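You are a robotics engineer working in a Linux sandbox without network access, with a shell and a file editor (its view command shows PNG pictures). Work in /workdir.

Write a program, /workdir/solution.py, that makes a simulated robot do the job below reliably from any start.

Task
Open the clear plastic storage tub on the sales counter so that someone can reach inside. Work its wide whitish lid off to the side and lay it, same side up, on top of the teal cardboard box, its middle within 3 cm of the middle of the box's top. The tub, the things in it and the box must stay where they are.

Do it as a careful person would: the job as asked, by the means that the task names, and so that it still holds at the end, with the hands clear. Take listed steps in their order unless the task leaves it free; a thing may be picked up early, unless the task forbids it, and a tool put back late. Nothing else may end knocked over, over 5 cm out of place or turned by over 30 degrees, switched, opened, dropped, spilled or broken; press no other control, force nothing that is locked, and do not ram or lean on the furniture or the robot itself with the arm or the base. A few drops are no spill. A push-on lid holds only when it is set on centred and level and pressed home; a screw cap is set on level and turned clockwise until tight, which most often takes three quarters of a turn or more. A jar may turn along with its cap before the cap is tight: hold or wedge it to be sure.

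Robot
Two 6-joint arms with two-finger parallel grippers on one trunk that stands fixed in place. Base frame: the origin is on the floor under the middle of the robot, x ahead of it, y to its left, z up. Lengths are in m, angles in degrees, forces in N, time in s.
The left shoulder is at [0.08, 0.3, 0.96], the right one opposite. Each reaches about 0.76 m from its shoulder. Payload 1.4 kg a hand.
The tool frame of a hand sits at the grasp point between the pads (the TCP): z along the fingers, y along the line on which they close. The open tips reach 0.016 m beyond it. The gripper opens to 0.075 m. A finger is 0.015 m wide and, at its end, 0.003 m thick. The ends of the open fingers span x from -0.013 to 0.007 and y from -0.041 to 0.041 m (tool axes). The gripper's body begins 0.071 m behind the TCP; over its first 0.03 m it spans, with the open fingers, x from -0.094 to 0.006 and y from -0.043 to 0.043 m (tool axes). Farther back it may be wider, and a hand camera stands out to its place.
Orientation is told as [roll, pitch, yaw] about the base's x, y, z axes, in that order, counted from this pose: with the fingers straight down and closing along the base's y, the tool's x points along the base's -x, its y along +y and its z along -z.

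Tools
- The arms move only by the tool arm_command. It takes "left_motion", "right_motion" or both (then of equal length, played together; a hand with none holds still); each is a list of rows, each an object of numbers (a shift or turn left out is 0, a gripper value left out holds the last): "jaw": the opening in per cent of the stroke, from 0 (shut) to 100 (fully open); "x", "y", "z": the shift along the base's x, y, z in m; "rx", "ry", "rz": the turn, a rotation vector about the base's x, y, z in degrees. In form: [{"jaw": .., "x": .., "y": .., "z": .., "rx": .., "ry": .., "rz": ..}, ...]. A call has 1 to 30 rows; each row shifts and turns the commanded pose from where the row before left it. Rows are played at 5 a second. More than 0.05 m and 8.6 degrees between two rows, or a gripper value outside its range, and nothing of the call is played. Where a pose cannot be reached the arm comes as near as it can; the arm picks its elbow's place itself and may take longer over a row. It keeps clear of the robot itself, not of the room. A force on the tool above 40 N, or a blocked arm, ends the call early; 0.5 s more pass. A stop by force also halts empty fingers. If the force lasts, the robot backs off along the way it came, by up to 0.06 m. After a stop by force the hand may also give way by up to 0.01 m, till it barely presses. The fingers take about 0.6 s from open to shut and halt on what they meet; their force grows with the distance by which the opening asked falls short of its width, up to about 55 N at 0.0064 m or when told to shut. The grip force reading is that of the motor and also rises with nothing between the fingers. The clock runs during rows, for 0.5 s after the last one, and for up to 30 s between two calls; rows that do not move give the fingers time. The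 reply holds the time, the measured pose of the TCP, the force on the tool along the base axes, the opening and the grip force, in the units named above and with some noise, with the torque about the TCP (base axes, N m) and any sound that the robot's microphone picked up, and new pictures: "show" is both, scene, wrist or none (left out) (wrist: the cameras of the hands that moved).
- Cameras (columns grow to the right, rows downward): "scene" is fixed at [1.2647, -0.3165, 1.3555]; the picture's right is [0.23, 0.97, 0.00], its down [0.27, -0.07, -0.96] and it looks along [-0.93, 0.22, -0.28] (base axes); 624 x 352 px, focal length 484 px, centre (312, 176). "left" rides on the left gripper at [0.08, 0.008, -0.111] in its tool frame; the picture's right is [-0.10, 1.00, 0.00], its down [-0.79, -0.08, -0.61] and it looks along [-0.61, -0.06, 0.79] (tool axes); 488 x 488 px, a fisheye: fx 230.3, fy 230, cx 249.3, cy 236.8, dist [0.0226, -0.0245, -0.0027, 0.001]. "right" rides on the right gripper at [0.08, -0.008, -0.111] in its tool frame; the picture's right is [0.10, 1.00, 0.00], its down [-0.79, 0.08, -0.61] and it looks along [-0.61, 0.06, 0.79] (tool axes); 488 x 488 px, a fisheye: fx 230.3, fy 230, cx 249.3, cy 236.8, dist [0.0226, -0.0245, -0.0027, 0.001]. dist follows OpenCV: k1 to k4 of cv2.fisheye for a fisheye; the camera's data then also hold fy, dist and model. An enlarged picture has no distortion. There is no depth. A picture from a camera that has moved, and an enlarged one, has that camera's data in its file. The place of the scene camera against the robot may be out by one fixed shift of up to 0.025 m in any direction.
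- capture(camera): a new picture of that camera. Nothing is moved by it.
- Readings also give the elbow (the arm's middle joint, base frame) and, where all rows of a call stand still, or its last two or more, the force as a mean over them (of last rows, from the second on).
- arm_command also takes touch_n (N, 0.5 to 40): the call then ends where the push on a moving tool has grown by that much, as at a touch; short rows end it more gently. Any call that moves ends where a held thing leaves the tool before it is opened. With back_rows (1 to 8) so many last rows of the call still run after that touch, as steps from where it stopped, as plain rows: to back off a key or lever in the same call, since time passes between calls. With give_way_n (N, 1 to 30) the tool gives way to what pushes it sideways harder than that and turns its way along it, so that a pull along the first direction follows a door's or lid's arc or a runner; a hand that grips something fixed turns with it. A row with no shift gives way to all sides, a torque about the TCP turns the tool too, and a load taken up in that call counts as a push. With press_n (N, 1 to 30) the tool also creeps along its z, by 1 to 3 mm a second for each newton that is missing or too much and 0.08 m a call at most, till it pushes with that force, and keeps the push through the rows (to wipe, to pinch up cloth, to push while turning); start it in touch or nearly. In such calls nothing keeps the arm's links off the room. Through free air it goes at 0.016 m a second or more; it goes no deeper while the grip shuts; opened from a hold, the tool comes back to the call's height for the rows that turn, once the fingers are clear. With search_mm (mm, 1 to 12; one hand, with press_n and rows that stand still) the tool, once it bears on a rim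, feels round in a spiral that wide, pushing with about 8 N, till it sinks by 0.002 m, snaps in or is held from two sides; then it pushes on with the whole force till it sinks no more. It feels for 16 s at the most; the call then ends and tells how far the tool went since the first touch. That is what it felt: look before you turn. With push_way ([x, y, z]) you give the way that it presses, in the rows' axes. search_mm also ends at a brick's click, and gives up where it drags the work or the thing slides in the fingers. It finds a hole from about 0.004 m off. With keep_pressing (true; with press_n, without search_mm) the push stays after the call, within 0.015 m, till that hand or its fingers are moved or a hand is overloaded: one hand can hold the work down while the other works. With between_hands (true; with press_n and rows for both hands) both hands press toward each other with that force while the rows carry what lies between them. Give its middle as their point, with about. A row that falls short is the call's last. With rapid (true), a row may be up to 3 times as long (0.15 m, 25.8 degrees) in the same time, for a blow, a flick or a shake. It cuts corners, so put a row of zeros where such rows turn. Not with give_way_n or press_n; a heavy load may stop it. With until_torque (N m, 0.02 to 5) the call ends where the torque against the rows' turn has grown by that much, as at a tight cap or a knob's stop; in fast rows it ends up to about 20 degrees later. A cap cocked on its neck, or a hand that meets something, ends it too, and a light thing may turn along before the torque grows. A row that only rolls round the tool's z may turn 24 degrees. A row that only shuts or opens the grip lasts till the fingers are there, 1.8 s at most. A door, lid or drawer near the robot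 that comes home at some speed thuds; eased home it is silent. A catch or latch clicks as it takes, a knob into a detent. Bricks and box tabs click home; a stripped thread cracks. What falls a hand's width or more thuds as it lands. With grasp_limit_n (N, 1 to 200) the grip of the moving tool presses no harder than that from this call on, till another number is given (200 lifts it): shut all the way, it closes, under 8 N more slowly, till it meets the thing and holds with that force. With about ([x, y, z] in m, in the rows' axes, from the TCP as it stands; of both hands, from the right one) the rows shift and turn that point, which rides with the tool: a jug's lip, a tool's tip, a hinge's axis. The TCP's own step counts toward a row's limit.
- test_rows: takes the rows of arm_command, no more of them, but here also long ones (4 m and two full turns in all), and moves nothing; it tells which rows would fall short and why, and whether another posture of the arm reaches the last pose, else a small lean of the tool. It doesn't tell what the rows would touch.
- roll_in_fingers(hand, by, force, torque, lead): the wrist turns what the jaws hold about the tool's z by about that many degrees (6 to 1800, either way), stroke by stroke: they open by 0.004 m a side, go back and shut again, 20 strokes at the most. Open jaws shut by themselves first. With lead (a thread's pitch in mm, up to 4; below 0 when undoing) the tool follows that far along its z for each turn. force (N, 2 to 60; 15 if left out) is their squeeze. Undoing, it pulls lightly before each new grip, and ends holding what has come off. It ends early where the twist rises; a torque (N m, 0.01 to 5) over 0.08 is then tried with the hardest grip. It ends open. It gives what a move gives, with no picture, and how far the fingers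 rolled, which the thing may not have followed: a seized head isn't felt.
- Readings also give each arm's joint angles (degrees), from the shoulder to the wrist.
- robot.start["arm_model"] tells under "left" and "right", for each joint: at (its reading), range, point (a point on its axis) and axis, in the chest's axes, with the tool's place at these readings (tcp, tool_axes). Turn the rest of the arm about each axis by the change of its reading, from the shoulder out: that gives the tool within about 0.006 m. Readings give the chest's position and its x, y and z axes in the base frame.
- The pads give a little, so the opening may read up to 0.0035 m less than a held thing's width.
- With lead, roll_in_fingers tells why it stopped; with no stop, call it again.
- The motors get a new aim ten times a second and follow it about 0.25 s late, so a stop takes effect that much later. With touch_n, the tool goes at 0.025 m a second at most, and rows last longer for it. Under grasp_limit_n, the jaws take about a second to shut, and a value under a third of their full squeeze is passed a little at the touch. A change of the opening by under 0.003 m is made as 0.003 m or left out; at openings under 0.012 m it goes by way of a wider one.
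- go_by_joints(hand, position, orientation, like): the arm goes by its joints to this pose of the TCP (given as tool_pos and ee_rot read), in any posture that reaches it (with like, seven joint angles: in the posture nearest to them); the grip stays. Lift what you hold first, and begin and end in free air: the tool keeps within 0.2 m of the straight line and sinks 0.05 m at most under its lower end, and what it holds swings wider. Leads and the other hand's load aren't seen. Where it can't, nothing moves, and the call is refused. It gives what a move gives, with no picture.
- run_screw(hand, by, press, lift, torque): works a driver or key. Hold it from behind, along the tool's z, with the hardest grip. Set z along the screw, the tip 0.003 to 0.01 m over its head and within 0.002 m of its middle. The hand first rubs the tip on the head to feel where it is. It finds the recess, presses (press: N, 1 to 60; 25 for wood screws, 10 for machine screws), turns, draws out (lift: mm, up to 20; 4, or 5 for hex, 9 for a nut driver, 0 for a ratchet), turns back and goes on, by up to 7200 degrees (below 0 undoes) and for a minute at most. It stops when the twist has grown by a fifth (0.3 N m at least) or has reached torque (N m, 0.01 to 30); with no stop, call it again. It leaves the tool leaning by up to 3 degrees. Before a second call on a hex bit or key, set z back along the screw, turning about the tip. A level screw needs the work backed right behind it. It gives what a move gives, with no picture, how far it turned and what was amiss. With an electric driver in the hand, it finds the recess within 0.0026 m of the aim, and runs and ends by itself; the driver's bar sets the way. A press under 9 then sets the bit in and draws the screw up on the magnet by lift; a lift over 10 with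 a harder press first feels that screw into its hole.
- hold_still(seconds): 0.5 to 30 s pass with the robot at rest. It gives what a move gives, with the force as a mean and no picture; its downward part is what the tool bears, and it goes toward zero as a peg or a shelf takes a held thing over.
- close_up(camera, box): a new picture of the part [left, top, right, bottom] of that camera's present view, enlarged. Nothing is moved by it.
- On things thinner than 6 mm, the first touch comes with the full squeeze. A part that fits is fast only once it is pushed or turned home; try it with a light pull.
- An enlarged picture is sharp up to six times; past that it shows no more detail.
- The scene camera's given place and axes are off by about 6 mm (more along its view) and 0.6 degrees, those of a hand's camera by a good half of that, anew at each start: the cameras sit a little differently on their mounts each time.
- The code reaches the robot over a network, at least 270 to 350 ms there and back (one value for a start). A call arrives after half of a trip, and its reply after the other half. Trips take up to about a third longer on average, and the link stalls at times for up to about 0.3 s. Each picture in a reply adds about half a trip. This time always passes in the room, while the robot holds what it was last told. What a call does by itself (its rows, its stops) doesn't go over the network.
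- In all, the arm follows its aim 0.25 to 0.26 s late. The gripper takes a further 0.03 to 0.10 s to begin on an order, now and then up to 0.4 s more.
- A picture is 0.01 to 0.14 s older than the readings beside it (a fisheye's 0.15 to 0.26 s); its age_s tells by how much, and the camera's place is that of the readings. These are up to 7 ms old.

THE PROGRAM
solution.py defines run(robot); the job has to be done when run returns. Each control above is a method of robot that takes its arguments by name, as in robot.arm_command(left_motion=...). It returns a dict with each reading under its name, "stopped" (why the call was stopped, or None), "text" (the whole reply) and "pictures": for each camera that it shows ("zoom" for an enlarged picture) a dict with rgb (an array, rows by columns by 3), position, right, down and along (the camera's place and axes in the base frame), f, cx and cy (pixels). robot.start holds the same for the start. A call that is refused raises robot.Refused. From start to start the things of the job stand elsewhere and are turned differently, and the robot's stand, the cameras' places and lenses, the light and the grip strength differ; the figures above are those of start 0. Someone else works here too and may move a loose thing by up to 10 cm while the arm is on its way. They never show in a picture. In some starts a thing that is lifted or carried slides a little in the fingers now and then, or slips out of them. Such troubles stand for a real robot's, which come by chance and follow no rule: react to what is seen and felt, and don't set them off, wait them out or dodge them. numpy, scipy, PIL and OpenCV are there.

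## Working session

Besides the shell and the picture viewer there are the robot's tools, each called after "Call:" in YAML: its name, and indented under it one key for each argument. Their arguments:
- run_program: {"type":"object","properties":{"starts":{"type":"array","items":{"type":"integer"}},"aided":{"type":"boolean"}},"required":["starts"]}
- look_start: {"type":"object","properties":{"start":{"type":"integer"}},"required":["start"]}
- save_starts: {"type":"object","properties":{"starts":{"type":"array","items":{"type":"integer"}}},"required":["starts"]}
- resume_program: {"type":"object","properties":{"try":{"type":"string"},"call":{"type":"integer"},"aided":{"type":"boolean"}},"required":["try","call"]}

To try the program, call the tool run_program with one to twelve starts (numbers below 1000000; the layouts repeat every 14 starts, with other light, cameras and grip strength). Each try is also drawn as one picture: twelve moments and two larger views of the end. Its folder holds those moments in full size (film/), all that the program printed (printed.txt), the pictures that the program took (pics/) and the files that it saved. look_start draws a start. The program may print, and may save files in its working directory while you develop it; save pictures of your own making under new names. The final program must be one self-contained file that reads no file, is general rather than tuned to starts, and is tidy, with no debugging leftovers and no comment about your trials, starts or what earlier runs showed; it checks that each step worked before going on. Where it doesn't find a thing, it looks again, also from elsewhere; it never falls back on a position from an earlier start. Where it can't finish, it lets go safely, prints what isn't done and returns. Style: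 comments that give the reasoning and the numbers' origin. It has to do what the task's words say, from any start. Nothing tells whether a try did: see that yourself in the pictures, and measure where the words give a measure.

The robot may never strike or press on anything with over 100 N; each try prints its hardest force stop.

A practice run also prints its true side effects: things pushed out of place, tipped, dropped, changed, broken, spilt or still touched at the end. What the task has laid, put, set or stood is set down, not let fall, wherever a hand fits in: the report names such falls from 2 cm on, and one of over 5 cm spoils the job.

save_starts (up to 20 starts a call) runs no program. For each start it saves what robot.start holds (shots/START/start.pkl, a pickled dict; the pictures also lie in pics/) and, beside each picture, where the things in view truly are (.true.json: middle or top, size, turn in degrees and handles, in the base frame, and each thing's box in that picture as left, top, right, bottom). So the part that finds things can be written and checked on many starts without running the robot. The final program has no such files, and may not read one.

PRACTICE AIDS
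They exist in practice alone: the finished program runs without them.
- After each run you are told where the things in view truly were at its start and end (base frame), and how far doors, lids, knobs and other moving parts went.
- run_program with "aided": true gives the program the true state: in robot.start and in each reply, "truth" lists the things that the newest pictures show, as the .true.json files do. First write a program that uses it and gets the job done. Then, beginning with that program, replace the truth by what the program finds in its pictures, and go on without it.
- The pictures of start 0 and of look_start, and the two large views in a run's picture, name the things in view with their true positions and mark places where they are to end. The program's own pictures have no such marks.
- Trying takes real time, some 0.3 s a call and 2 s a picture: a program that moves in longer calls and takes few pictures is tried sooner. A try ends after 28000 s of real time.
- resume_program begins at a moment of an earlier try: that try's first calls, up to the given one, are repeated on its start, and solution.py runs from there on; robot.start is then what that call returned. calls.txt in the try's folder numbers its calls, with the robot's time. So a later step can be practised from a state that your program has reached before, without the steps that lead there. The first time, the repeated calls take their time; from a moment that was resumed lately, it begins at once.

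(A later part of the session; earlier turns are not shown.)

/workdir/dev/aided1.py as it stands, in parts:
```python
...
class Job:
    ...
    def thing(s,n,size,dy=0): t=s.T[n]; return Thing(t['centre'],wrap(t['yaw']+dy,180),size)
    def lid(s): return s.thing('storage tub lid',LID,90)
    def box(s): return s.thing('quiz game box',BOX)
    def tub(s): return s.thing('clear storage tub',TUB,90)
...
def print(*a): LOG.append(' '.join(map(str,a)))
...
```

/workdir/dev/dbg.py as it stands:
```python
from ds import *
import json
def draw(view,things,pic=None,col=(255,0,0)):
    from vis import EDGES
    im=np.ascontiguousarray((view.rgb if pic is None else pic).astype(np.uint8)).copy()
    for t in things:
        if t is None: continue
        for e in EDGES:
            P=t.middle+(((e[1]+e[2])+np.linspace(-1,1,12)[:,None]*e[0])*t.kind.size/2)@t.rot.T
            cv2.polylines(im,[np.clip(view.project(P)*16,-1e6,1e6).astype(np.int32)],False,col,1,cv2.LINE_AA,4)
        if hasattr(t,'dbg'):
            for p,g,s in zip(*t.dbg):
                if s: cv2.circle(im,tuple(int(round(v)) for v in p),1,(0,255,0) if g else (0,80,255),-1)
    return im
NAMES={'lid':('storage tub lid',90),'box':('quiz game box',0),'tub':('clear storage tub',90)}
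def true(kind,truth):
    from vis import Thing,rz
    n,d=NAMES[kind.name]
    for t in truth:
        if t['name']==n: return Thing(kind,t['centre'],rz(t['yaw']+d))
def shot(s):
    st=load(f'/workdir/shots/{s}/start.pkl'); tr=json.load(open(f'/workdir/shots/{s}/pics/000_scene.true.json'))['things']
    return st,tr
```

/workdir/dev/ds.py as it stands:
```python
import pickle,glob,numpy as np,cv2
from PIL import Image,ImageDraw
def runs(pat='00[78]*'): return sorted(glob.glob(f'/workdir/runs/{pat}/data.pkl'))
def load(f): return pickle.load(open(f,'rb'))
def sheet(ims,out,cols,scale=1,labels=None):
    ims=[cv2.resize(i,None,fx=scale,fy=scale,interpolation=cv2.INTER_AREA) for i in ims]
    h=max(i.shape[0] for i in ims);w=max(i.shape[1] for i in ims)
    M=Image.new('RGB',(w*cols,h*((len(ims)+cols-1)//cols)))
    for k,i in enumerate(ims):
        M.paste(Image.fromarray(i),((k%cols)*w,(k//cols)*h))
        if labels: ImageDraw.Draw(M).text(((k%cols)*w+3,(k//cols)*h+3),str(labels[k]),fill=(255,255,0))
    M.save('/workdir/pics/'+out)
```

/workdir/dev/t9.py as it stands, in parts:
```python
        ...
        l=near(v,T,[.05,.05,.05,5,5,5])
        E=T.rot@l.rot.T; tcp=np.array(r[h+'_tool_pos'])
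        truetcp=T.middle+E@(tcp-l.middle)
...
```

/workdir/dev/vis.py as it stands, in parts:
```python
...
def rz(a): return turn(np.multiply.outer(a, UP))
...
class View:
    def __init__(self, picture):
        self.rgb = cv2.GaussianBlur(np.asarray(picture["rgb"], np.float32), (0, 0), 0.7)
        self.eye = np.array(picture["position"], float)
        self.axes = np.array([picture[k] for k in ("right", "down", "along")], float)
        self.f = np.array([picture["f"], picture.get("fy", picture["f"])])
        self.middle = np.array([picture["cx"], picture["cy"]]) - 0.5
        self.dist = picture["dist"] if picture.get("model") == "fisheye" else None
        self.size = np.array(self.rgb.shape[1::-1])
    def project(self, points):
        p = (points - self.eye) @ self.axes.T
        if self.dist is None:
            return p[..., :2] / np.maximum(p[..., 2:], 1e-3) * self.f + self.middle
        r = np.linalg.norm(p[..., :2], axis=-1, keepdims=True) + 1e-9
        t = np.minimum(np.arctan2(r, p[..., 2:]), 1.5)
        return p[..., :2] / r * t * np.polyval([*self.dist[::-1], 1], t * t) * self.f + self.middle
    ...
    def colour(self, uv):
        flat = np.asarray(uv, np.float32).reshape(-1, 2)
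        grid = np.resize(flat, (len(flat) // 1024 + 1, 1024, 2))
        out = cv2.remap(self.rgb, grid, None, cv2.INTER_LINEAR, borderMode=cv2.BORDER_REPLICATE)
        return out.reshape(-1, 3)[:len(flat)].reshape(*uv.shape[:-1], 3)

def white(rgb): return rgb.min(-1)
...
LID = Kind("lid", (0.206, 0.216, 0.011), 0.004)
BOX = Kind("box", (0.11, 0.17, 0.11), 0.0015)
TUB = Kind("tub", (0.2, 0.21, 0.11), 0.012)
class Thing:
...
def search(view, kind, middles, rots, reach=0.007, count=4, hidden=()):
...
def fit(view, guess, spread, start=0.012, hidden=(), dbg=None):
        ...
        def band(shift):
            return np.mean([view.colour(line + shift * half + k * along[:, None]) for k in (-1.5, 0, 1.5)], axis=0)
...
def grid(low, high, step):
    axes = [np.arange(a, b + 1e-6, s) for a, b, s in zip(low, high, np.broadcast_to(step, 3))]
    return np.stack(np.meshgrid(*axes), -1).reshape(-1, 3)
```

View /workdir/pics/a.png

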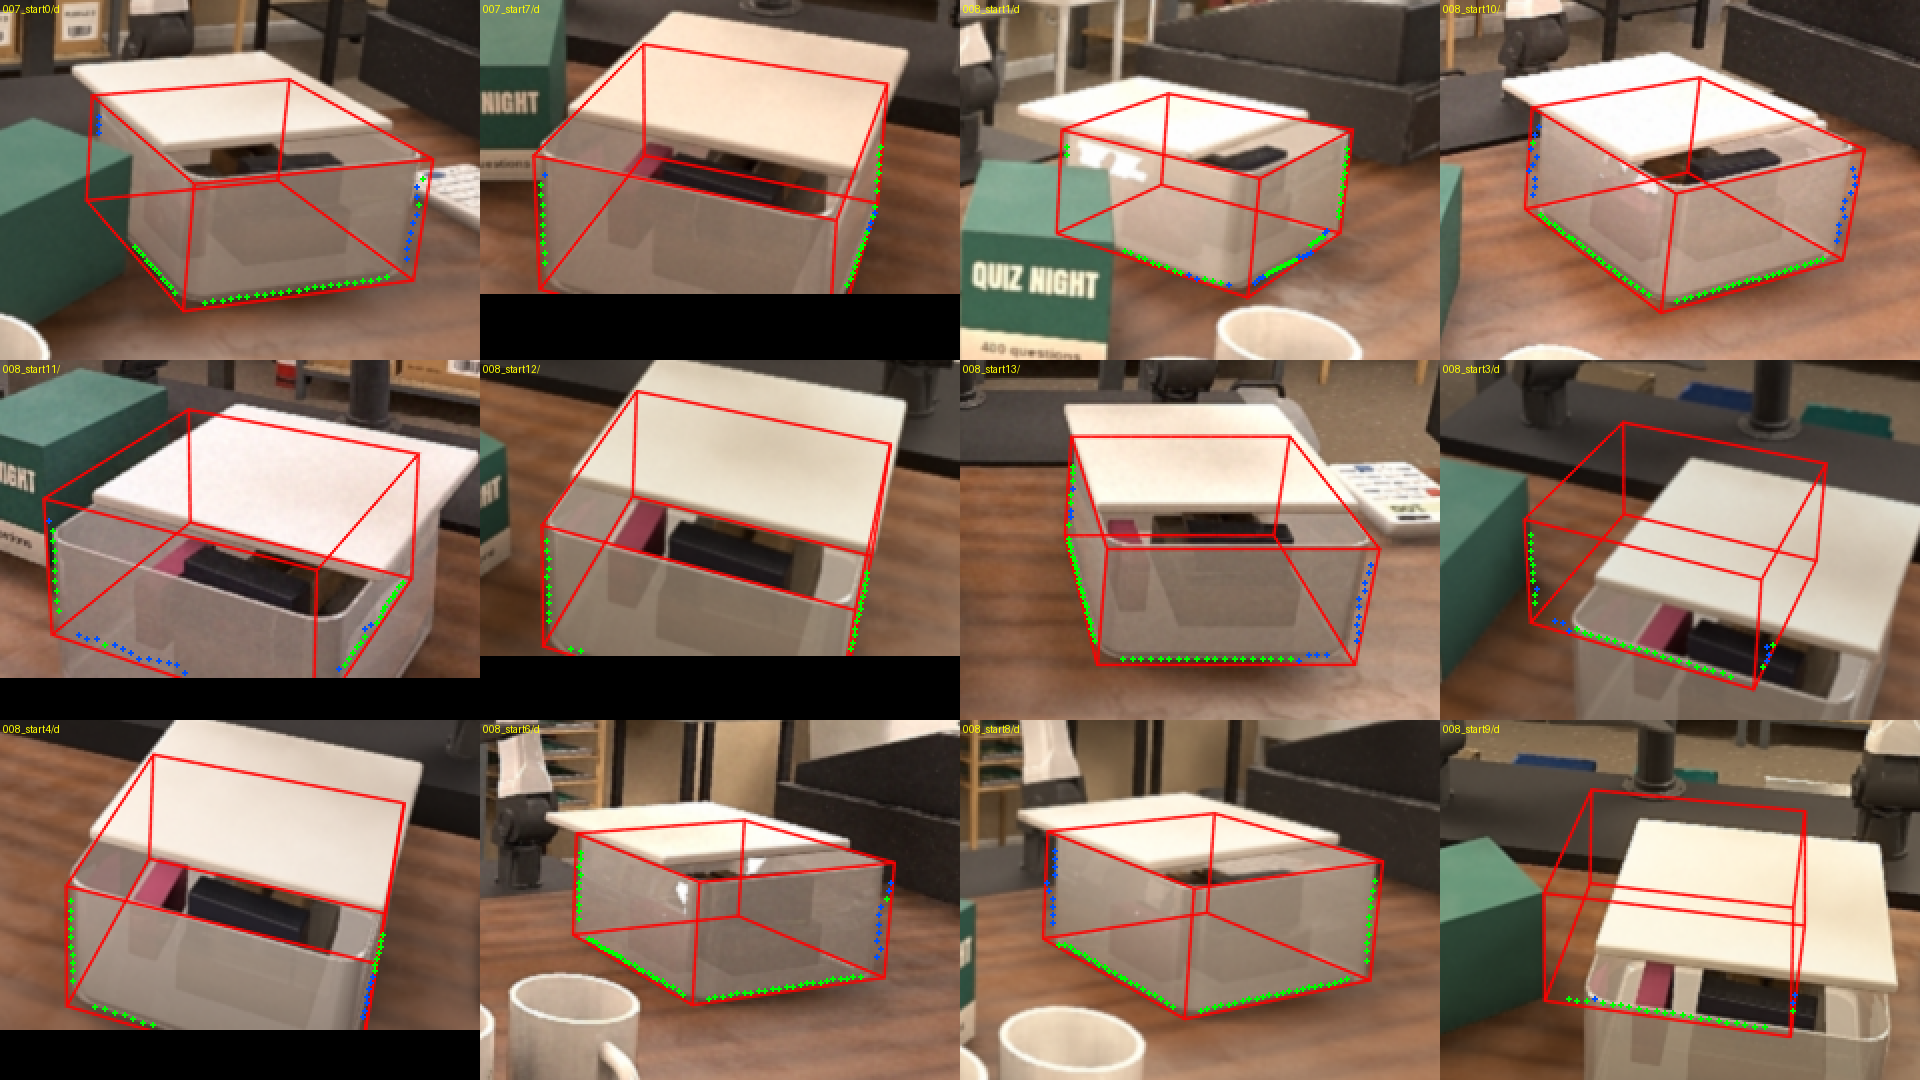

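```bash
cd /workdir/dev && cat > t11.py <<'E'
from vis import *
from dbg import *
import vis
np.set_printoptions(precision=1,suppress=True,linewidth=200)
sp=[.05,.05,.05,.5,.5,5]
def near(v,T,spread,hidden=(),dz=0.03,r=0.04):
    m=T.middle
    G=grid(m-[r,r,dz],m+[r,r,dz],0.01)
    c=search(v,T.kind,G,rz(T.yaw+np.array([-3,0,3.])),0.007,3,hidden)
    f=[fit(v,fit(v,g,spread,hidden=hidden),spread,hidden=hidden) for g in c]
    return max(f,key=lambda t:t.score)
data=[];band=[];rel=[]
for f in runs():
    D={t:r for t,r in load(f)}
    vb=View(D['box0']['pictures']['zoom']); tr=D['box0']['truth']
    vl=View(D['lid0']['pictures']['zoom']); l=near(vl,true(LID,tr),sp)
    b=near(vb,true(BOX,tr),sp,[l]); rel.append(((l.middle-true(LID,tr).middle)-(b.middle-true(BOX,tr).middle))*1000)
    s=np.sign((vb.eye-b.middle)@b.rot[:,1]); z=np.arange(-0.065,0,0.0002); out=[]
    for x in (-0.05,0.05):
        P=b.middle+np.c_[np.full_like(z,x),np.full_like(z,s*0.085),z]@b.rot.T
        w=white(vb.colour(vb.project(P))); g=w[5:]-w[:-5]; out+=[z[np.argmin(g)]+0.0005]
    band.append(out)
    data.append((View(D['start']['pictures']['scene']),l,b))
print(np.array(band).T*1000); print(np.array(rel).T, np.mean(rel,0))
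for r in (0.012,0.016,0.02,0.024):
  for h in (0.11,0.114):
    TUB.radius=r; TUB.size[2]=h; S=[];E=[]
    for v,l,b in data:
        T=Thing(TUB,l.middle-l.rot[:,2]*(0.0055+h/2),l.rot)
        t=fit(v,T,[.001,.001,.001,.1,.1,.3],0.005,[l,b]); S.append(t.score)
    print(r,h,np.round(np.mean(S),2),np.array(S)*100)
E
python3 t11.py
```

```text
[[-24.7 -24.5 -24.5 -24.7 -10.1 -24.5 -24.7 -25.5 -24.7 -58.5 -24.3 -24.3 -24.9 -25.3]
 [-22.5  -0.7 -24.7 -24.7 -24.3 -24.5 -25.1 -25.1 -25.1  -7.1 -24.5 -17.1 -11.9 -23.9]]
[[ 6.4  4.7  1.4  1.8  0.6  2.9  1.5  0.7  2.5  0.7  1.9  3.1  3.6  2.5]
 [-0.9  1.7 -3.4 -1.5  0.6  1.9 -0.2  0.5  1.9  2.9 -3.6 -0.5 -2.9  0.8]
 [ 2.8  1.6  1.3  4.2  0.7  8.4  0.5  6.   3.5  2.3  2.2  0.   6.4  2.2]] [ 2.5 -0.2  3. ]
0.012 0.11 0.52 [72.3 35.9 75.5 67.7 25.6  7.7 78.1 35.4 55.  15.4 72.7 67.7 67.7 46.5]
0.012 0.114 0.52 [68.8 57.2 45.1 65.7 19.9  2.5 78.5 62.7 67.2 32.3 77.3 55.2 34.3 55.6]
0.016 0.11 0.65 [80.  62.8 70.2 77.  27.3 24.6 70.5 77.  97.4 60.1 27.5 85.2 78.7 66.7]
0.016 0.114 0.6 [75.6 79.4 56.2 66.7 42.3 26.5 79.  61.9 78.9 50.3 73.2 55.6 49.2 47.6]
0.02 0.11 0.75 [ 85.7  49.7  70.5 100.   64.3  35.1  77.2  75.4 100.   64.3  65.8  98.2  98.2  67.6]
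0.02 0.114 0.64 [ 60.5  48.   53.3 100.   50.8  36.7  79.7  61.   81.1  59.3  43.6  79.7 100.   47. ]
0.024 0.11 0.63 [ 86.8  25.2  68.3 100.   53.5  31.4  50.9  47.2  82.9  40.9  68.6  94.3 100.   33.3]
0.024 0.114 0.69 [ 82.5  24.2  92.9 100.   45.5  36.4  81.8  78.2  80.6  66.7  33.3  85.5 100.   55.6]
```

```bash
cd /workdir/dev && cat > part1.py <<'E'
"""Open the storage tub: take its lid off and lay it on the teal box.

The lid is far wider than the jaws and stands out only 3 mm over the tub, so it
cannot be gripped as it lies. Therefore:

1. The left fingertips press on the lid's middle and draw it off to the side,
   until it overhangs the tub.
2. The right hand, fingers level, takes the overhang by its two faces.
3. It carries the lid over the box, sets it down, lets go and backs away.

Things are found by fitting their known shapes to the edges in a picture. All
places are kept as the scene camera sees them: its own error is then the same
for lid and box and drops out. Each hand learns how its readings differ from
that frame by looking at the lid with its own camera. Before each step the
program looks afresh and picks the step from what it sees, so a thing that was
moved, or a step that failed, is simply dealt with in the next round.

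Lengths are in m, angles in degrees.
"""

from collections import namedtuple
from itertools import product

import cv2
import numpy as np
from scipy.spatial.transform import Rotation


class Trouble(Exception):
    """A step did not work out."""


# ------------------------------------------------------------------ geometry

AXES = np.eye(3)
UP = AXES[2]


def norm(vectors):
    return np.linalg.norm(vectors, axis=-1)


def unit(vectors):
    return vectors / (norm(vectors)[..., None] + 1e-12)


def flat(vector):
    return vector * (1, 1, 0)


def turn(rotation_vector):
    return Rotation.from_rotvec(rotation_vector, degrees=True).as_matrix()


def turn_of(matrix):
    return Rotation.from_matrix(matrix).as_rotvec(degrees=True)


def about_up(angle):
    return turn(angle * UP)


def heading(vector):
    return np.degrees(np.arctan2(vector[1], vector[0]))


def wrap(angle):
    return (angle + 180) % 360 - 180


def ramp(value, low, high):
    return np.clip((value - low) / (high - low), 0, 1)


def lattice(reach, step):
    """The points of a grid that goes out from zero by reach[i] along axis i."""
    counts = [int(r / step + 1e-6) for r in reach]
    axes = [np.arange(-n, n + 1) * step for n in counts]
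    return np.stack(np.meshgrid(*axes), -1).reshape(-1, len(reach))


class Pose:
    """A place and a rotation; a @ b takes b out of a's frame."""

    def __init__(self, pos, rot=AXES):
        self.pos, self.rot = np.array(pos, float), rot

    def __matmul__(self, other):
        return Pose(self.carry(other.pos), self.rot @ other.rot)

    def carry(self, points):
        return self.pos + points @ self.rot.T

    def inverse(self):
        return Pose(-self.pos @ self.rot, self.rot.T)

    def moved(self, shift):
        return Pose(self.pos + shift, self.rot)

    @property
    def yaw(self):
        return heading(self.rot[:, 0])

    @property
    def tilt(self):
        return np.degrees(np.arccos(min(1.0, self.rot[2, 2])))


# ---------------------------------------------------------------- the things

# Each thing is a block with rounded edges; these are their measured sizes.
Kind = namedtuple("Kind", "name size rounding")
LID = Kind("lid", np.array([0.206, 0.216, 0.011]), 0.004)
TUB = Kind("tub", np.array([0.200, 0.210, 0.110]), 0.020)
BOX = Kind("box", np.array([0.110, 0.170, 0.110]), 0.0015)
LABEL_HEIGHT = 0.030  # a white label covers the foot of the box's two ends
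COUNTER = 0.92  # height of the counter's top
LID_LIFT = (TUB.size[2] + LID.size[2]) / 2  # lid's middle over tub's or box's

# A block's twelve edges, each as its direction and the normals of its faces.
EDGES = np.array([(AXES[k], i * AXES[k - 2], j * AXES[k - 1])
                  for k, i, j in product(range(3), (-1, 1), (-1, 1))])


class Thing(Pose):
    """A block at a pose; score (0 to 1) tells how well a picture bore it out."""

    def __init__(self, kind, pose, score=0.0):
        super().__init__(pose.pos, pose.rot)
        self.kind, self.score = kind, score

    def corners(self):
        return self.carry(np.array(list(product((-0.5, 0.5), repeat=3))) * self.kind.size)

    def hides(self, eye, points):
        """Which points lie behind it, or within 5 mm of that."""
        start, ray = (eye - self.pos) @ self.rot, (points - eye) @ self.rot + 1e-12
        half = self.kind.size / 2 + 0.005
        a, b = (-half - start) / ray, (half - start) / ray
        enters, leaves = np.minimum(a, b).max(-1), np.maximum(a, b).min(-1)
        return (enters < leaves) & (enters < 1) & (leaves > 0)

    def gap(self, points):
        """Seen from above, its least distance from the points; below 0 inside."""
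        out = np.abs((points - self.pos) @ about_up(self.yaw))[..., :2] - self.kind.size[:2] / 2
        return np.min(norm(np.maximum(out, 0)) + np.minimum(out.max(-1), 0))


def tub_under(lid):
    return Thing(TUB, Pose(lid.pos - LID_LIFT * UP, about_up(lid.yaw)))


# -------------------------------------------------------------------- seeing

class View:
    """A picture and its camera; correction moves the camera to where it truly is."""

    def __init__(self, picture, correction=Pose((0, 0, 0))):
        self.rgb = cv2.GaussianBlur(np.asarray(picture["rgb"], np.float32), (0, 0), 0.7)
        self.size = np.array(self.rgb.shape[1::-1])
        self.eye = correction.carry(np.array(picture["position"]))
        self.axes = np.array([picture[k] for k in ("right", "down", "along")]) @ correction.rot.T
        self.focal = np.array([picture["f"], picture.get("fy", picture["f"])])
        self.middle = np.array([picture["cx"], picture["cy"]]) - 0.5
        self.fisheye = picture["dist"] if picture.get("model") == "fisheye" else None

    def project(self, points):
        p = (points - self.eye) @ self.axes.T
        if self.fisheye is None:
            return p[..., :2] / np.maximum(p[..., 2:], 1e-3) * self.focal + self.middle
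        angle = np.minimum(np.arctan2(norm(p[..., :2]), p[..., 2]), 1.5)[..., None]
        radius = angle * np.polyval([*self.fisheye[::-1], 1], angle ** 2)
        return unit(p[..., :2]) * radius * self.focal + self.middle

    def shows(self, pixels):
        inside = ((pixels > 2) & (pixels < self.size - 3)).all(-1)
        if self.fisheye is not None:  # its picture is a disc of about 62 degrees
            inside &= norm(pixels - self.middle) < 1.08 * self.focal[0]
        return inside

    def hidden(self, points, things):
        return np.any([np.zeros(points.shape[:-1], bool)]
                      + [thing.hides(self.eye, points) for thing in things], axis=0)

    def pixels_per_m(self, points):
        return self.focal[0] / norm(points - self.eye)

    def colour(self, pixels):
        row = np.asarray(pixels, np.float32).reshape(-1, 2)
        sheet = np.resize(row, (len(row) // 1024 + 1, 1024, 2))  # remap limits a side's length
        rgb = cv2.remap(self.rgb, sheet, None, cv2.INTER_LINEAR, borderMode=cv2.BORDER_REPLICATE)
        return rgb.reshape(-1, 3)[:len(row)].reshape(*pixels.shape[:-1], 3)

    def outward(self, points, directions, middles):
        """In the picture, the direction across each edge and away from the thing's middle."""
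        pixels = self.project(points)
        across = unit(self.project(points + 0.002 * directions) - pixels)[:, ::-1] * (-1, 1)
        return across * np.sign((across * (pixels - self.project(middles))).sum(1) + 1e-9)[:, None]


def white(rgb):
    """The weakest channel: high on lid and tub, low on the brown counter, last to saturate."""
    return rgb.min(-1)


def teal(rgb):
    """0 to 1 by the lead of green over red, which holds in shade as in full light."""
    r, g, b = np.moveaxis(rgb, -1, 0)
    return ramp((g - r) / (g + r + 12), 0.04, 0.14) * (0.5 * g < b) * (b < 1.25 * g + 4)


def edge_points(kind, spacing):
    """Points on the axes of the rounded edges that show well, and their edges' numbers."""
    half = kind.size / 2 - kind.rounding
    points, numbers = [], []
    for number, (along, a, b) in enumerate(EDGES):
        middle, length = (a + b) * half, 2 * half @ along
        # The lid's underside fades into the tub, and the tub's clear rim hardly shows.
        if kind is LID and middle[2] < 0 or kind is TUB and middle[2] > 0:
            continue
        # The lid's short upright corners tell its distance, so they count as 4 cm of edge.
        count = int(max(length, 0.04) / spacing)
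        for share in (np.arange(count) + 0.5) / count - 0.5:
            point = middle + 0.94 * share * length * along
            if kind is BOX and not along[1]:  # on its ends the teal stops at the label
                point[2] = max(point[2], LABEL_HEIGHT - half[2])
            points.append(point)
            numbers.append(number)
    return np.array(points), np.array(numbers)


def sight(kind, points, numbers, eye):
    """For an eye in the thing's frame: which edge points are on the outline, which on a
    crease between two faces in view, and where on the rounding each of them shows."""
    along, a, b = np.moveaxis(EDGES[numbers], 1, 0)
    ray = eye[..., None, :] - points
    on_a, on_b = (ray * a).sum(-1), (ray * b).sum(-1)
    outline = (on_a > 0) != (on_b > 0)
    crease = (on_a > 0) & (on_b > 0) & ((kind is BOX) | (kind is LID) & (along[:, 2] == 0))
    grazed = np.abs(on_b)[..., None] * a + np.abs(on_a)[..., None] * b
    return outline, crease, points + kind.rounding * unit(np.where(crease[..., None], a + b, grazed))


def standing_out(view, kind, places, rot, others):
    """For each place, how well the thing would stand out from what is around it (up to 1)."""
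    points, numbers = edge_points(kind, 0.03)
    outline, crease, shown = sight(kind, points, numbers, (view.eye - places) @ rot)
    place, point = np.nonzero(outline | crease & (kind is LID))
    spots = places[place] + shown[place, point] @ rot.T
    pixels = view.project(spots)
    step = view.outward(spots, EDGES[numbers[point], 0] @ rot.T, places[place])
    step *= 0.007 * view.pixels_per_m(spots)[:, None]  # just over half a step of the grid
    inner, outer = view.colour(pixels - step), view.colour(pixels + step)
    if kind is BOX:
        contrast = teal(inner) - teal(outer)
    else:
        contrast = np.clip(4 * (white(inner) - white(outer)) / (white(inner) + 20), -1, 1)
    contrast[view.hidden(spots, others) | ~view.shows(pixels)] = 0.3  # neither for nor against
    counts = np.maximum(np.bincount(place, minlength=len(places)), 1)
    return np.bincount(place, contrast, len(places)) / counts


def coloured_right(view, kind, places, others):
    """Whether the thing's top, at each of the places, would have its colour."""
    spots = places[:, None] + np.c_[lattice((1, 1), 1) * 0.28, np.full(9, 0.5)] * kind.size[[0, 0, 2]]
    pixels = view.project(spots)
    rgb = view.colour(pixels)
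    if kind is BOX:
        right = teal(rgb) > 0.5
    elif kind is LID:  # bright, pale and even
        shade = white(rgb)
        usual = np.median(shade, axis=1, keepdims=True)
        right = (shade > 70) & (shade > 0.55 * rgb.max(-1)) & (np.abs(shade - usual) < 0.2 * usual)
    else:
        right = True
    return ((right | view.hidden(spots, others)).mean(1) > 0.7) & view.shows(pixels[:, 4])


def edge_strength(view, kind, lines, across, crease):
    """How much each pixel on the lines (run from inside outward) looks like the thing's edge.
    across is half an edge's blur, in pixels. 1 or more is a clear edge."""
    along = unit(across)[..., ::-1] * (-1.5, 1.5)

    def beside(steps):
        return np.mean([view.colour(lines + steps * across + k * along) for k in (-1, 0, 1)], 0)

    inner, outer = beside(-1), beside(1)
    if kind is BOX:
        within, beyond = teal(beside(-3)), teal(beside(3))
        return norm(inner - outer) / 30 * np.where(crease, 2 * within * beyond, within - beyond)
    top = np.maximum.accumulate(white(beside(-6)), axis=1) + 1
    drop = 10 * (white(inner) - white(outer)) / (top + 20)
    # On a near edge the lid darkens in stages; only the first, off its top, is wanted.
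    return drop * np.where(crease, ramp(white(inner) / top, 0.78, 0.93), 1)


def fit(view, guess, expected, spread, others):
    """Pull a guess onto the edges in the picture, by least squares in ever narrower bands."""
    kind = expected.kind
    points, numbers = edge_points(kind, 0.008)
    # Unknowns: shift and turn from the expected pose, and for each of the lid's near edges
    # the height at which its shading sets in (it varies with the light, by about 1.2 mm).
    state = np.r_[guess.pos - expected.pos, turn_of(guess.rot @ expected.rot.T), np.zeros(12)]
    prior = np.r_[spread.x, spread.y, spread.z, spread.tilt, spread.tilt, spread.yaw,
                  np.full(12, 0.0012)] ** -2.0
    steps = np.linspace(-1, 1, 41)
    for band in np.array([12, 9, 7, 5, 12, 9, 7, 5, 4, 3, 3]) / 1000:
        pose = Pose(expected.pos + state[:3], turn(state[3:6]) @ expected.rot)
        outline, crease, shown = sight(kind, points, numbers, pose.inverse().carry(view.eye))
        used = outline | crease
        shaded = np.eye(12)[numbers[used]] * (crease[used, None] & (kind is LID))
        spots = pose.carry(shown[used]) + np.outer(shaded @ state[6:], UP)
        pixels, scale = view.project(spots), view.pixels_per_m(spots)
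        across = view.outward(spots, EDGES[numbers[used], 0] @ pose.rot.T, pose.pos)
        seen = view.shows(pixels) & ~view.hidden(spots, others)

        # Across each edge, take the strongest peak, near ones first.
        span = np.maximum(band * scale, 2.0)
        lines = pixels[:, None] + np.outer(span, steps)[..., None] * across[:, None]
        blur = across * 0.8 * np.maximum(1, scale / 1000)[:, None]
        strength = edge_strength(view, kind, lines, blur[:, None], crease[used, None])
        peaks = strength[:, 1:-1] * (strength[:, 1:-1] >= np.maximum(strength[:, :-2], strength[:, 2:]))
        best = np.argmax(peaks * np.exp(-0.8 * steps[1:-1] ** 2), axis=1)
        trust = np.clip(peaks[np.arange(len(best)), best], 0, 1) * seen
        miss = span * steps[best + 1]

        moves = [*AXES, *(np.radians(np.cross(axis, spots - pose.pos)) for axis in AXES)]
        slopes = np.transpose([((view.project(spots + 1e-4 * move) - pixels) * across).sum(1) * 1e4
                               for move in moves])
        slopes = np.c_[slopes, shaded * slopes[:, 2:3]]
        change = np.zeros(len(state))
        for share in (0.6, 0.4, 0.3, 0.25):  # points that disagree with the rest fade out
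            weight = trust / (1 + ((miss - slopes @ change) / (share * span)) ** 2) ** 2
            change = np.linalg.solve(slopes.T @ (weight[:, None] * slopes) + np.diag(prior),
                                     slopes.T @ (weight * miss) - prior * state)
        state += change

    # The share of the edges in view that were met, less a little for an unlikely pose.
    met = (trust > 0.2) * np.exp(-0.5 * ((miss - slopes @ change) / np.maximum(1, scale / 1000)) ** 2)
    score = met.sum() / max(seen.sum(), 0.4 * len(seen), 1) - 0.03 * np.log1p(prior @ state ** 2 / 4)
    return Thing(kind, Pose(expected.pos + state[:3], turn(state[3:6]) @ expected.rot), score)


# How far a thing may be from where it is expected (standard deviations).
Spread = namedtuple("Spread", "x y z tilt yaw")
SURE_SCORE = 0.6


def locate(view, expected, spread, others=()):
    """The likely poses of a thing, the best first. others may stand in front of it."""
    kind = expected.kind
    step = 0.008 if max(spread[:3]) < 0.015 else 0.012
    places = expected.pos + lattice(3 * np.array(spread[:3]), step)
    places = places[coloured_right(view, kind, places, others)]
    guesses = [expected]
    if len(places):
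        rots = [turn([*tilt, 0]) @ about_up(yaw) @ expected.rot
                for tilt in lattice([2 * spread.tilt] * 2, 5)
                for yaw in lattice([min(2.5 * spread.yaw, 90)], 7)[:, 0]]
        contrast = np.array([standing_out(view, kind, places, rot, others) for rot in rots])
        for rank in np.argsort(-contrast, axis=None)[:3000]:
            guess = Pose(places[rank % len(places)], rots[rank // len(places)])
            if all(norm(guess.pos - known.pos) > 3.5 * step or norm(turn_of(guess.rot @ known.rot.T)) > 20
                   for known in guesses[1:]):
                guesses.append(guess)
            if len(guesses) > 6:
                break
    return sorted((fit(view, guess, expected, spread, others) for guess in guesses),
                  key=lambda thing: -thing.score)
E
cat > dbg.py <<'E'
from ds import *
import json
from part1 import *
def draw(view,things,pic=None,col=(255,0,0)):
    im=np.ascontiguousarray((view.rgb if pic is None else pic).astype(np.uint8)).copy()
    for t in things:
        if t is None: continue
        for e in EDGES:
            P=t.carry(((e[1]+e[2])+np.linspace(-1,1,12)[:,None]*e[0])*t.kind.size/2)
            cv2.polylines(im,[np.clip(view.project(P)*16,-1e6,1e6).astype(np.int32)],False,col,1,cv2.LINE_AA,4)
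    return im
NAMES={'lid':('storage tub lid',90),'box':('quiz game box',0),'tub':('clear storage tub',90)}
def true(kind,truth):
    n,d=NAMES[kind.name]
    for t in truth:
        if t['name']==n: return Thing(kind,Pose(t['centre'],about_up(t['yaw']+d)))
def shot(s):
    st=load(f'/workdir/shots/{s}/start.pkl'); tr=json.load(open(f'/workdir/shots/{s}/pics/000_scene.true.json'))['things']
    return st,tr
def dyaw(a,b): return (a.yaw-b.yaw+90)%180-90
E
cat > t3.py <<'E'
from dbg import *
import time,sys
from multiprocessing import Pool
np.set_printoptions(precision=0,suppress=True,linewidth=200)
ANY=Spread(0.085,0.19,0.015,0.6,60)
def one(s):
    st,tr=shot(s); v=View(st['pictures']['scene']); t0=time.time()
    mid=np.array([0.55,0,COUNTER+0.055])
    B=locate(v,Thing(BOX,Pose(mid)),ANY); b=B[0]
    L=locate(v,Thing(LID,Pose(mid+LID_LIFT*UP)),ANY,[b] if b.score>0.6 else [])
    tb=[standing_out(v,TUB,tub_under(l).pos[None],l.rot,[b,l])[0] for l in L]
    k=np.argmax([l.score+0.5*t for l,t in zip(L,tb)]); l=L[k]
    TB,TL=true(BOX,tr),true(LID,tr)
    ob=max([x.score for x in B if norm(x.pos-b.pos)>0.08]+[0]); ol=max([(round(x.score,2),round(t,2)) for x,t in zip(L,tb) if norm(x.pos-l.pos)>0.12]+[(0,0)])
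    return f'{s} box {(b.pos-TB.pos)*1000} {dyaw(b,TB):.0f} {b.score:.2f}/{ob:.2f} lid {(l.pos-TL.pos)*1000} {dyaw(l,TL):.0f} {l.score:.2f} tub {tb[k]:.2f} / {ol[0]} {ol[1]} {time.time()-t0:.1f}s'
for t in Pool(2).map(one,range(int(sys.argv[1]),int(sys.argv[2]))): print(t)
E
OMP_NUM_THREADS=1 python3 t3.py 0 42
```

```text
0 box [-2.  6.  4.] -1 0.90/0.00 lid [3. 5. 6.] -1 0.98 tub 0.75 / 0.3 0.26 2.1s
1 box [-10.  16.   1.] 0 0.94/0.06 lid [-8. 12.  3.] 0 0.98 tub 0.70 / 0.24 0.18 2.9s
2 box [ 5. -4. -3.] -0 0.84/0.00 lid [ 7. -4.  4.] 0 0.93 tub 0.41 / 0.14 -0.0 2.8s
3 box [-14.   4.  -1.] 0 0.93/0.05 lid [-11.   6.   3.] 0 0.99 tub 0.72 / 0.87 0.15 2.8s
4 box [ -5. -16.  10.] 1 0.96/0.00 lid [ -4. -12.  14.] 0 0.97 tub 0.55 / 0.74 0.28 2.3s
5 box [-2. 12.  5.] -0 0.92/0.00 lid [1. 5. 8.] 0 0.97 tub 0.73 / 0.46 0.22 3.1s
6 box [-8.  4.  9.] 0 0.74/0.30 lid [-5.  4.  9.] -1 0.97 tub 0.99 / 0.44 0.08 3.2s
7 box [-21.  -8.  -6.] 0 0.72/0.10 lid [-14.  -5.  -3.] -0 0.99 tub 0.70 / 0.16 -0.11 2.5s
8 box [-8. 13.  6.] 0 0.81/0.36 lid [-2.  8. 13.] -0 0.97 tub 1.00 / 0.28 -0.05 2.2s
9 box [13. 15.  3.] -0 0.89/0.02 lid [15. 15.  5.] -0 0.99 tub 0.37 / 0.22 -0.08 1.7s
10 box [-0. -2.  3.] 0 0.89/0.02 lid [ 2. -4.  8.] -0 0.97 tub 0.94 / 0.31 0.16 2.2s
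11 box [-11.   1.   5.] 0 0.69/0.04 lid [-12.   1.   5.] 0 0.99 tub 0.60 / 0.22 0.06 2.4s
12 box [ 8.  8. -4.] 0 0.94/0.02 lid [11. 10.  4.] 1 0.97 tub 0.45 / 0.85 0.18 2.1s
13 box [-6.  3.  4.] -0 0.84/0.37 lid [-2.  2.  6.] 0 0.96 tub 0.74 / 0.28 -0.22 2.3s
14 box [  7. -10.  -1.] 0 0.92/0.13 lid [  8. -15.   0.] 1 0.97 tub 0.59 / 0.38 0.24 2.9s
15 box [-4.  1.  1.] -0 0.92/0.04 lid [-2. -1.  3.] -0 0.99 tub 0.78 / 0.39 0.26 3.5s
16 box [-3.  6. 12.] -1 0.67/0.26 lid [-3.  8.  9.] -0 0.94 tub 0.77 / 0.24 -0.0 2.0s
17 box [13. -2.  7.] -1 0.84/0.04 lid [26. -6. 12.] -0 0.93 tub 0.97 / 0.3 0.26 2.2s
18 box [-23.   8.   6.] 1 0.87/0.00 lid [-21.   7.   7.] -0 0.98 tub 0.87 / 0.31 -0.04 2.4s
19 box [16.  7.  6.] -1 0.94/0.00 lid [20. -5. 11.] 0 0.96 tub 0.69 / 0.45 0.16 3.5s
20 box [ -6. -11.   7.] -1 0.68/0.00 lid [ 2. -9. 11.] -0 0.96 tub 0.73 / 0.76 0.18 3.1s
21 box [-6. 10. 13.] 0 0.95/0.00 lid [-2. 10. 14.] -0 0.98 tub 0.76 / 0.23 -0.42 3.8s
22 box [-29.  -7.  -6.] 0 0.81/0.00 lid [-18.   2.   2.] 0 0.99 tub 0.89 / 0.46 0.13 3.1s
23 box [-2. -1. -3.] -1 0.70/0.26 lid [3. 3. 1.] 0 0.98 tub 0.65 / 0.25 -0.13 2.8s
24 box [-13.  -1.   1.] 0 0.91/0.32 lid [-12.  -2.   6.] 0 0.98 tub 0.98 / 0.27 0.05 2.1s
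25 box [12.  6.  6.] -0 0.91/0.09 lid [14.  6.  7.] -0 0.99 tub 0.51 / 0.29 0.11 3.5s
26 box [1. 4. 1.] -0 0.91/0.04 lid [7. 3. 4.] -1 0.97 tub 0.92 / 0.36 -0.15 3.1s
27 box [-17.  12.   4.] -0 0.85/0.26 lid [-15.   8.   8.] -0 0.97 tub 0.59 / 0.34 0.28 2.9s
28 box [-15.  -1.  -5.] -1 0.95/0.13 lid [-14.  -4.  -5.] -0 0.98 tub 0.57 / 0.34 0.25 3.3s
29 box [ 9.  3. -0.] -1 0.92/0.03 lid [14.  3. -2.] -1 0.93 tub 0.82 / 0.36 0.17 2.6s
30 box [20. -9. -2.] -0 0.95/0.00 lid [ 23. -11.   2.] 0 0.94 tub 0.92 / 0.41 0.13 1.9s
31 box [-1. -6. 13.] -1 0.90/0.01 lid [ 6. -4. 13.] -1 0.98 tub 0.64 / 0.39 0.21 1.7s
32 box [-3. 23. 10.] 1 0.79/0.00 lid [-4. 13. 17.] 0 0.94 tub 0.91 / 0.23 -0.02 4.1s
33 box [-8. -9.  9.] 0 0.87/0.00 lid [  1. -14.  14.] 0 0.93 tub 0.97 / 0.36 -0.03 3.3s
34 box [ 5. -9.  3.] 0 0.71/0.00 lid [ 10. -12.   9.] 0 0.94 tub 0.98 / 0.42 0.04 3.0s
35 box [0. 5. 3.] -0 0.92/0.00 lid [5. 5. 6.] -1 0.98 tub 0.76 / 0.3 -0.09 1.7s
36 box [-18.  -9.  -2.] -0 0.89/0.00 lid [-14.  -5.   2.] -0 0.99 tub 0.69 / 0.8 0.0 2.1s
37 box [ 5. -4. 11.] -0 0.89/0.03 lid [ 9. -4. 12.] -0 0.98 tub 0.87 / 0.36 0.06 3.2s
38 box [-9. 13.  4.] -0 0.93/0.08 lid [-5. 10.  5.] -0 0.98 tub 0.56 / 0.27 0.14 3.4s
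39 box [-0.  4.  9.] -0 0.86/0.02 lid [3. 4. 9.] -0 0.98 tub 0.90 / 0.37 0.1 1.8s
40 box [-6.  7.  8.] 0 0.91/0.31 lid [-4.  8. 11.] -0 0.98 tub 0.84 / 0.46 -0.09 3.1s
41 box [-4. 17. -0.] -1 0.87/0.23 lid [ 1. 13.  6.] -0 0.97 tub 0.84 / 0.36 0.14 2.1s
```

```bash
cd /workdir/dev && OMP_NUM_THREADS=1 python3 t3.py 42 80 | cut -c1-95 | awk '{print}' > /tmp/o.txt; python3 - <<'E'
import re,numpy as np
R=[[float(x) for x in re.findall(r'-?\d+\.?\d*',l)] for l in open('/tmp/o.txt')]
R=np.array([r[:15] for r in R]); np.set_printoptions(precision=2,suppress=True,linewidth=200)
print('min',R.min(0)); print('max',R.max(0)); print('rel',np.abs(R[:,7:10]-R[:,1:4]).max(0))
E
cat > t7.py <<'E'
from dbg import *
import time,sys
from multiprocessing import Pool
np.set_printoptions(precision=0,suppress=True,linewidth=200)
REST=Spread(0.012,0.012,0.0025,0.6,4); HELD=Spread(0.01,0.01,0.01,3,3); ARM=Spread(.02,.02,.02,4,4)
def one(f):
    rng=np.random.default_rng(len(f)+int(sys.argv[1])); D={t:r for t,r in load(f) if not(t=='x')}
    txt=f.split('/')[3][9:]; Z=lambda t:View(D[t]['pictures']['zoom'])
    tr=D['box0']['truth']; F=Spread(.02,.02,.01,.6,4)
    l0=locate(Z('lid0'),true(LID,tr),F)[0]
    b=locate(Z('box0'),true(BOX,tr),F,[l0,tub_under(l0)])[0]; eb=b.pos-true(BOX,tr).pos
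    txt+=f' B{b.score:.2f}'
    for tag in ('lid2','held','above','down','end'):
        if tag not in D: continue
        v=Z(tag); T=true(LID,D[tag]['truth']); E=T.moved(eb+rng.normal(0,.008,3))
        if tag=='lid2': E.pos[2]=l0.pos[2]
        if tag=='end': E.pos[2]=b.pos[2]+LID_LIFT
        l=locate(v,Thing(LID,E),REST if tag in('lid2','end') else HELD,[b] if tag=='lid2' else [])[0]
        txt+=f' |{tag[0]} {(l.pos-T.pos-eb)*1000} {l.score:.2f}'
        if tag in('above','down','end'):
            b2=locate(v,Thing(BOX,b.moved(flat(rng.normal(0,.008,3)))),REST,[l,tub_under(l0)])[0]; txt+=f' B{(b2.pos-b.pos)[:2]*1000} {b2.score:.2f}'
    for tag,h in (('lhover','left'),('rhover','right')):
        if tag in D:
            r=D[tag]; T=true(LID,r['truth']); l=locate(View(r['pictures'][h]),Thing(LID,T.moved(eb)),ARM)[0]
            tcp=np.array(r[h+'_tool_pos']); txt+=f' |{h[0]} {((T@l.inverse()).carry(tcp)-tcp)*1000} {l.score:.2f}'
    return txt.replace('.]',']').replace('. ',' ')
for t in Pool(2).map(one,runs()): print(t)
E
time OMP_NUM_THREADS=1 python3 t7.py 0
```

```text
min [ 42.   -19.   -19.   -11.    -1.     0.65   0.   -17.   -22.   -16.    -1.     0.83   0.29   0.    -0.21]
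max [79.   17.   19.   18.    1.    0.96  0.41 20.   30.   25.   90.    0.99  1.    0.88  0.33]
rel [ 9. 36.  9.]multiprocessing.pool.RemoteTraceback: 
"""
Traceback (most recent call last):
  File "/workdir/dev/t7.py", line 15, in one
    v=Z(tag); T=true(LID,D[tag]['truth']); E=T.moved(eb+rng.normal(0,.008,3))
  File "/workdir/dev/t7.py", line 8, in <lambda>
    txt=f.split('/')[3][9:]; Z=lambda t:View(D[t]['pictures']['zoom'])
                                             ~~~~~~~~~~~~~~~~^^^^^^^^
KeyError: 'zoom'
"""

The above exception was the direct cause of the following exception:

Traceback (most recent call last):
  File "/workdir/dev/t7.py", line 27, in <module>
    for t in Pool(2).map(one,runs()): print(t)
             ~~~~~~~~~~~^^^^^^^^^^^^
KeyError: 'zoom'

real	0m5.968s
user	0m9.388s
sys	0m0.276s
```

```bash
cd /workdir/dev && grep -E ' -?(90|89) |tub 0\.[23]' /tmp/o.txt; sed -i "s/D={t:r for t,r in load(f) if not(t=='x')}/D={t:r for t,r in load(f) if 'zoom' in r['pictures'] or 'hover' in t}/" t7.py;  time OMP_NUM_THREADS=1 python3 t7.py 0
```

```text
46 box [ 6. -6.  2.] 0 0.93/0.27 lid [ 3. 30. -7.] 90 0.94 tub 0.76 / 0.28 0.13 4.2s
74 box [-19.  -3.  10.] 0 0.86/0.00 lid [-17.   2.  12.] -0 0.98 tub 0.29 / 0.72 0.13 2.0s
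0 B0.91 |l [ 7 -1  3] 0.92 |h [-7 11 -2] 0.88 |a [ 3 -1  1] 0.93 B[-0 -0] 0.85 |d [ 8 -2  3] 0.88 B[-1  0] 0.80 |e [ 3 -1  2] 0.97 B[-1  0] 0.80 |l [ 0 10 -3] 0.92 |r [-0 -1  4] 0.90
7 B0.96 |l [5 2 2] 0.93 |h [4 2 0] 0.94 |a [2 3 1] 0.95 B[-2 -1] 0.82 |d [-0  1 -0] 0.92 B[-1 -0] 0.52 |e [3 3 2] 0.99 B[1 1] 0.70 |l [-1 11  0] 0.94 |r [ 8  2 -3] 0.79
1 B0.97 |l [ 1 -2  1] 0.84 |h [-9 23 -3] 0.86 |a [-5  4 -1] 0.86 B[-2  2] 0.86 |d [-1 11  0] 0.74 B[-1  1] 0.87 |e [ 9 -8  6] 0.75 B[-1  1] 0.84 |l [4 1 8] 0.87 |r [-4  3 -7] 0.89
10 B0.92 |l [ 1 -0  3] 0.90 |h [-10  13  -2] 0.89 |a [-0 -2  1] 0.93 B[ 1 -0] 0.87 |d [ 1 -1  0] 0.88 B[-0  0] 0.86 |e [ 0 -1  1] 0.98 B[-2  1] 0.86 |l [  5  -2 -15] 0.90 |r [-1 -7  2] 0.79
11 B0.98 |l [ 0 -0  1] 0.91 |h [5 3 1] 0.93 |a [-0  1  0] 0.97 B[-1 -1] 0.90 |d [ 0 -0  0] 0.95 B[-1 -1] 0.61 |e [-0  0  1] 0.98 B[-1 -1] 0.53 |l [ 1 -3 -7] 0.88 |r [-2 -5  3] 0.98
12 B0.94 |l [3 2 8] 0.90 |h [4 0 8] 0.93 |a [-0 -1  2] 0.97 B[0 0] 0.89 |d [-0  0  1] 0.94 B[-1 -0] 0.87 |e [0 1 1] 0.97 B[-1 -0] 0.80 |l [ -8   7 -12] 0.89 |r [-0 -2  3] 0.87
13 B0.89 |l [ 1 -0  0] 0.90 |h [ 2 -1  0] 0.91 |a [0 1 1] 0.96 B[-2 -0] 0.78 |d [1 0 1] 0.96 B[-2 -0] 0.70 |e [1 0 1] 0.98 B[-1  0] 0.61 |l [-1 -1  4] 0.94 |r [  5   1 -18] 0.96
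2 B0.92 |l [1 0 6] 0.82 |l [-8  1 11] 0.94
3 B0.95 |l [4 1 4] 0.91 |h [3 2 3] 0.93 |a [2 2 3] 0.95 B[-1 -1] 0.86 |d [2 2 2] 0.95 B[-1 -1] 0.77 |e [2 2 3] 0.98 B[-1 -1] 0.77 |l [-4  3  1] 0.93 |r [ 12  -8 -13] 0.91
4 B0.95 |l [1 3 3] 0.86 |h [3 3 3] 0.93 |a [-2 -0 -0] 0.91 B[1 1] 0.94 |d [-1 -0 -0] 0.92 B[1 1] 0.97 |e [-2 -1  0] 0.97 B[1 1] 0.95 |l [  2   1 -12] 0.86 |r [ 11  -9 -19] 0.88
5 B0.97 |l [ 1 -4  2] 0.86 |l [-9 -1 17] 0.95
6 B0.78 |l [ 3 -1  0] 0.95 |h [ 7 -8  1] 0.86 |a [2 0 1] 0.93 B[-0 -0] 0.73 |d [ 3 -0  1] 0.93 B[-1  0] 0.54 |e [ 2 -0  1] 0.98 B[-1  0] 0.52 |l [-1 -0 -2] 0.91 |r [  8 -11  -5] 0.78
8 B0.85 |l [ 3 -3  6] 0.91 |h [-20  25   2] 0.87 |a [ 6 -4  1] 0.88 B[-1  0] 0.81 |d [ 5 -3  2] 0.89 B[-1  0] 0.72 |e [ 3 -2  2] 0.98 B[-2  1] 0.72 |l [-6  6 -9] 0.91 |r [-6 -4 10] 0.93
9 B0.92 |l [2 1 2] 0.93 |h [3 1 2] 0.91 |a [2 1 2] 0.92 B[0 0] 0.86 |d [2 1 1] 0.92 B[-1 -0] 0.89 |e [1 0 2] 0.98 B[ 0 -0] 0.83 |l [-6  4 -4] 0.92 |r [  8  -0 -18] 0.93
real	0m32.428s
user	0m56.017s
sys	0m0.328s
```

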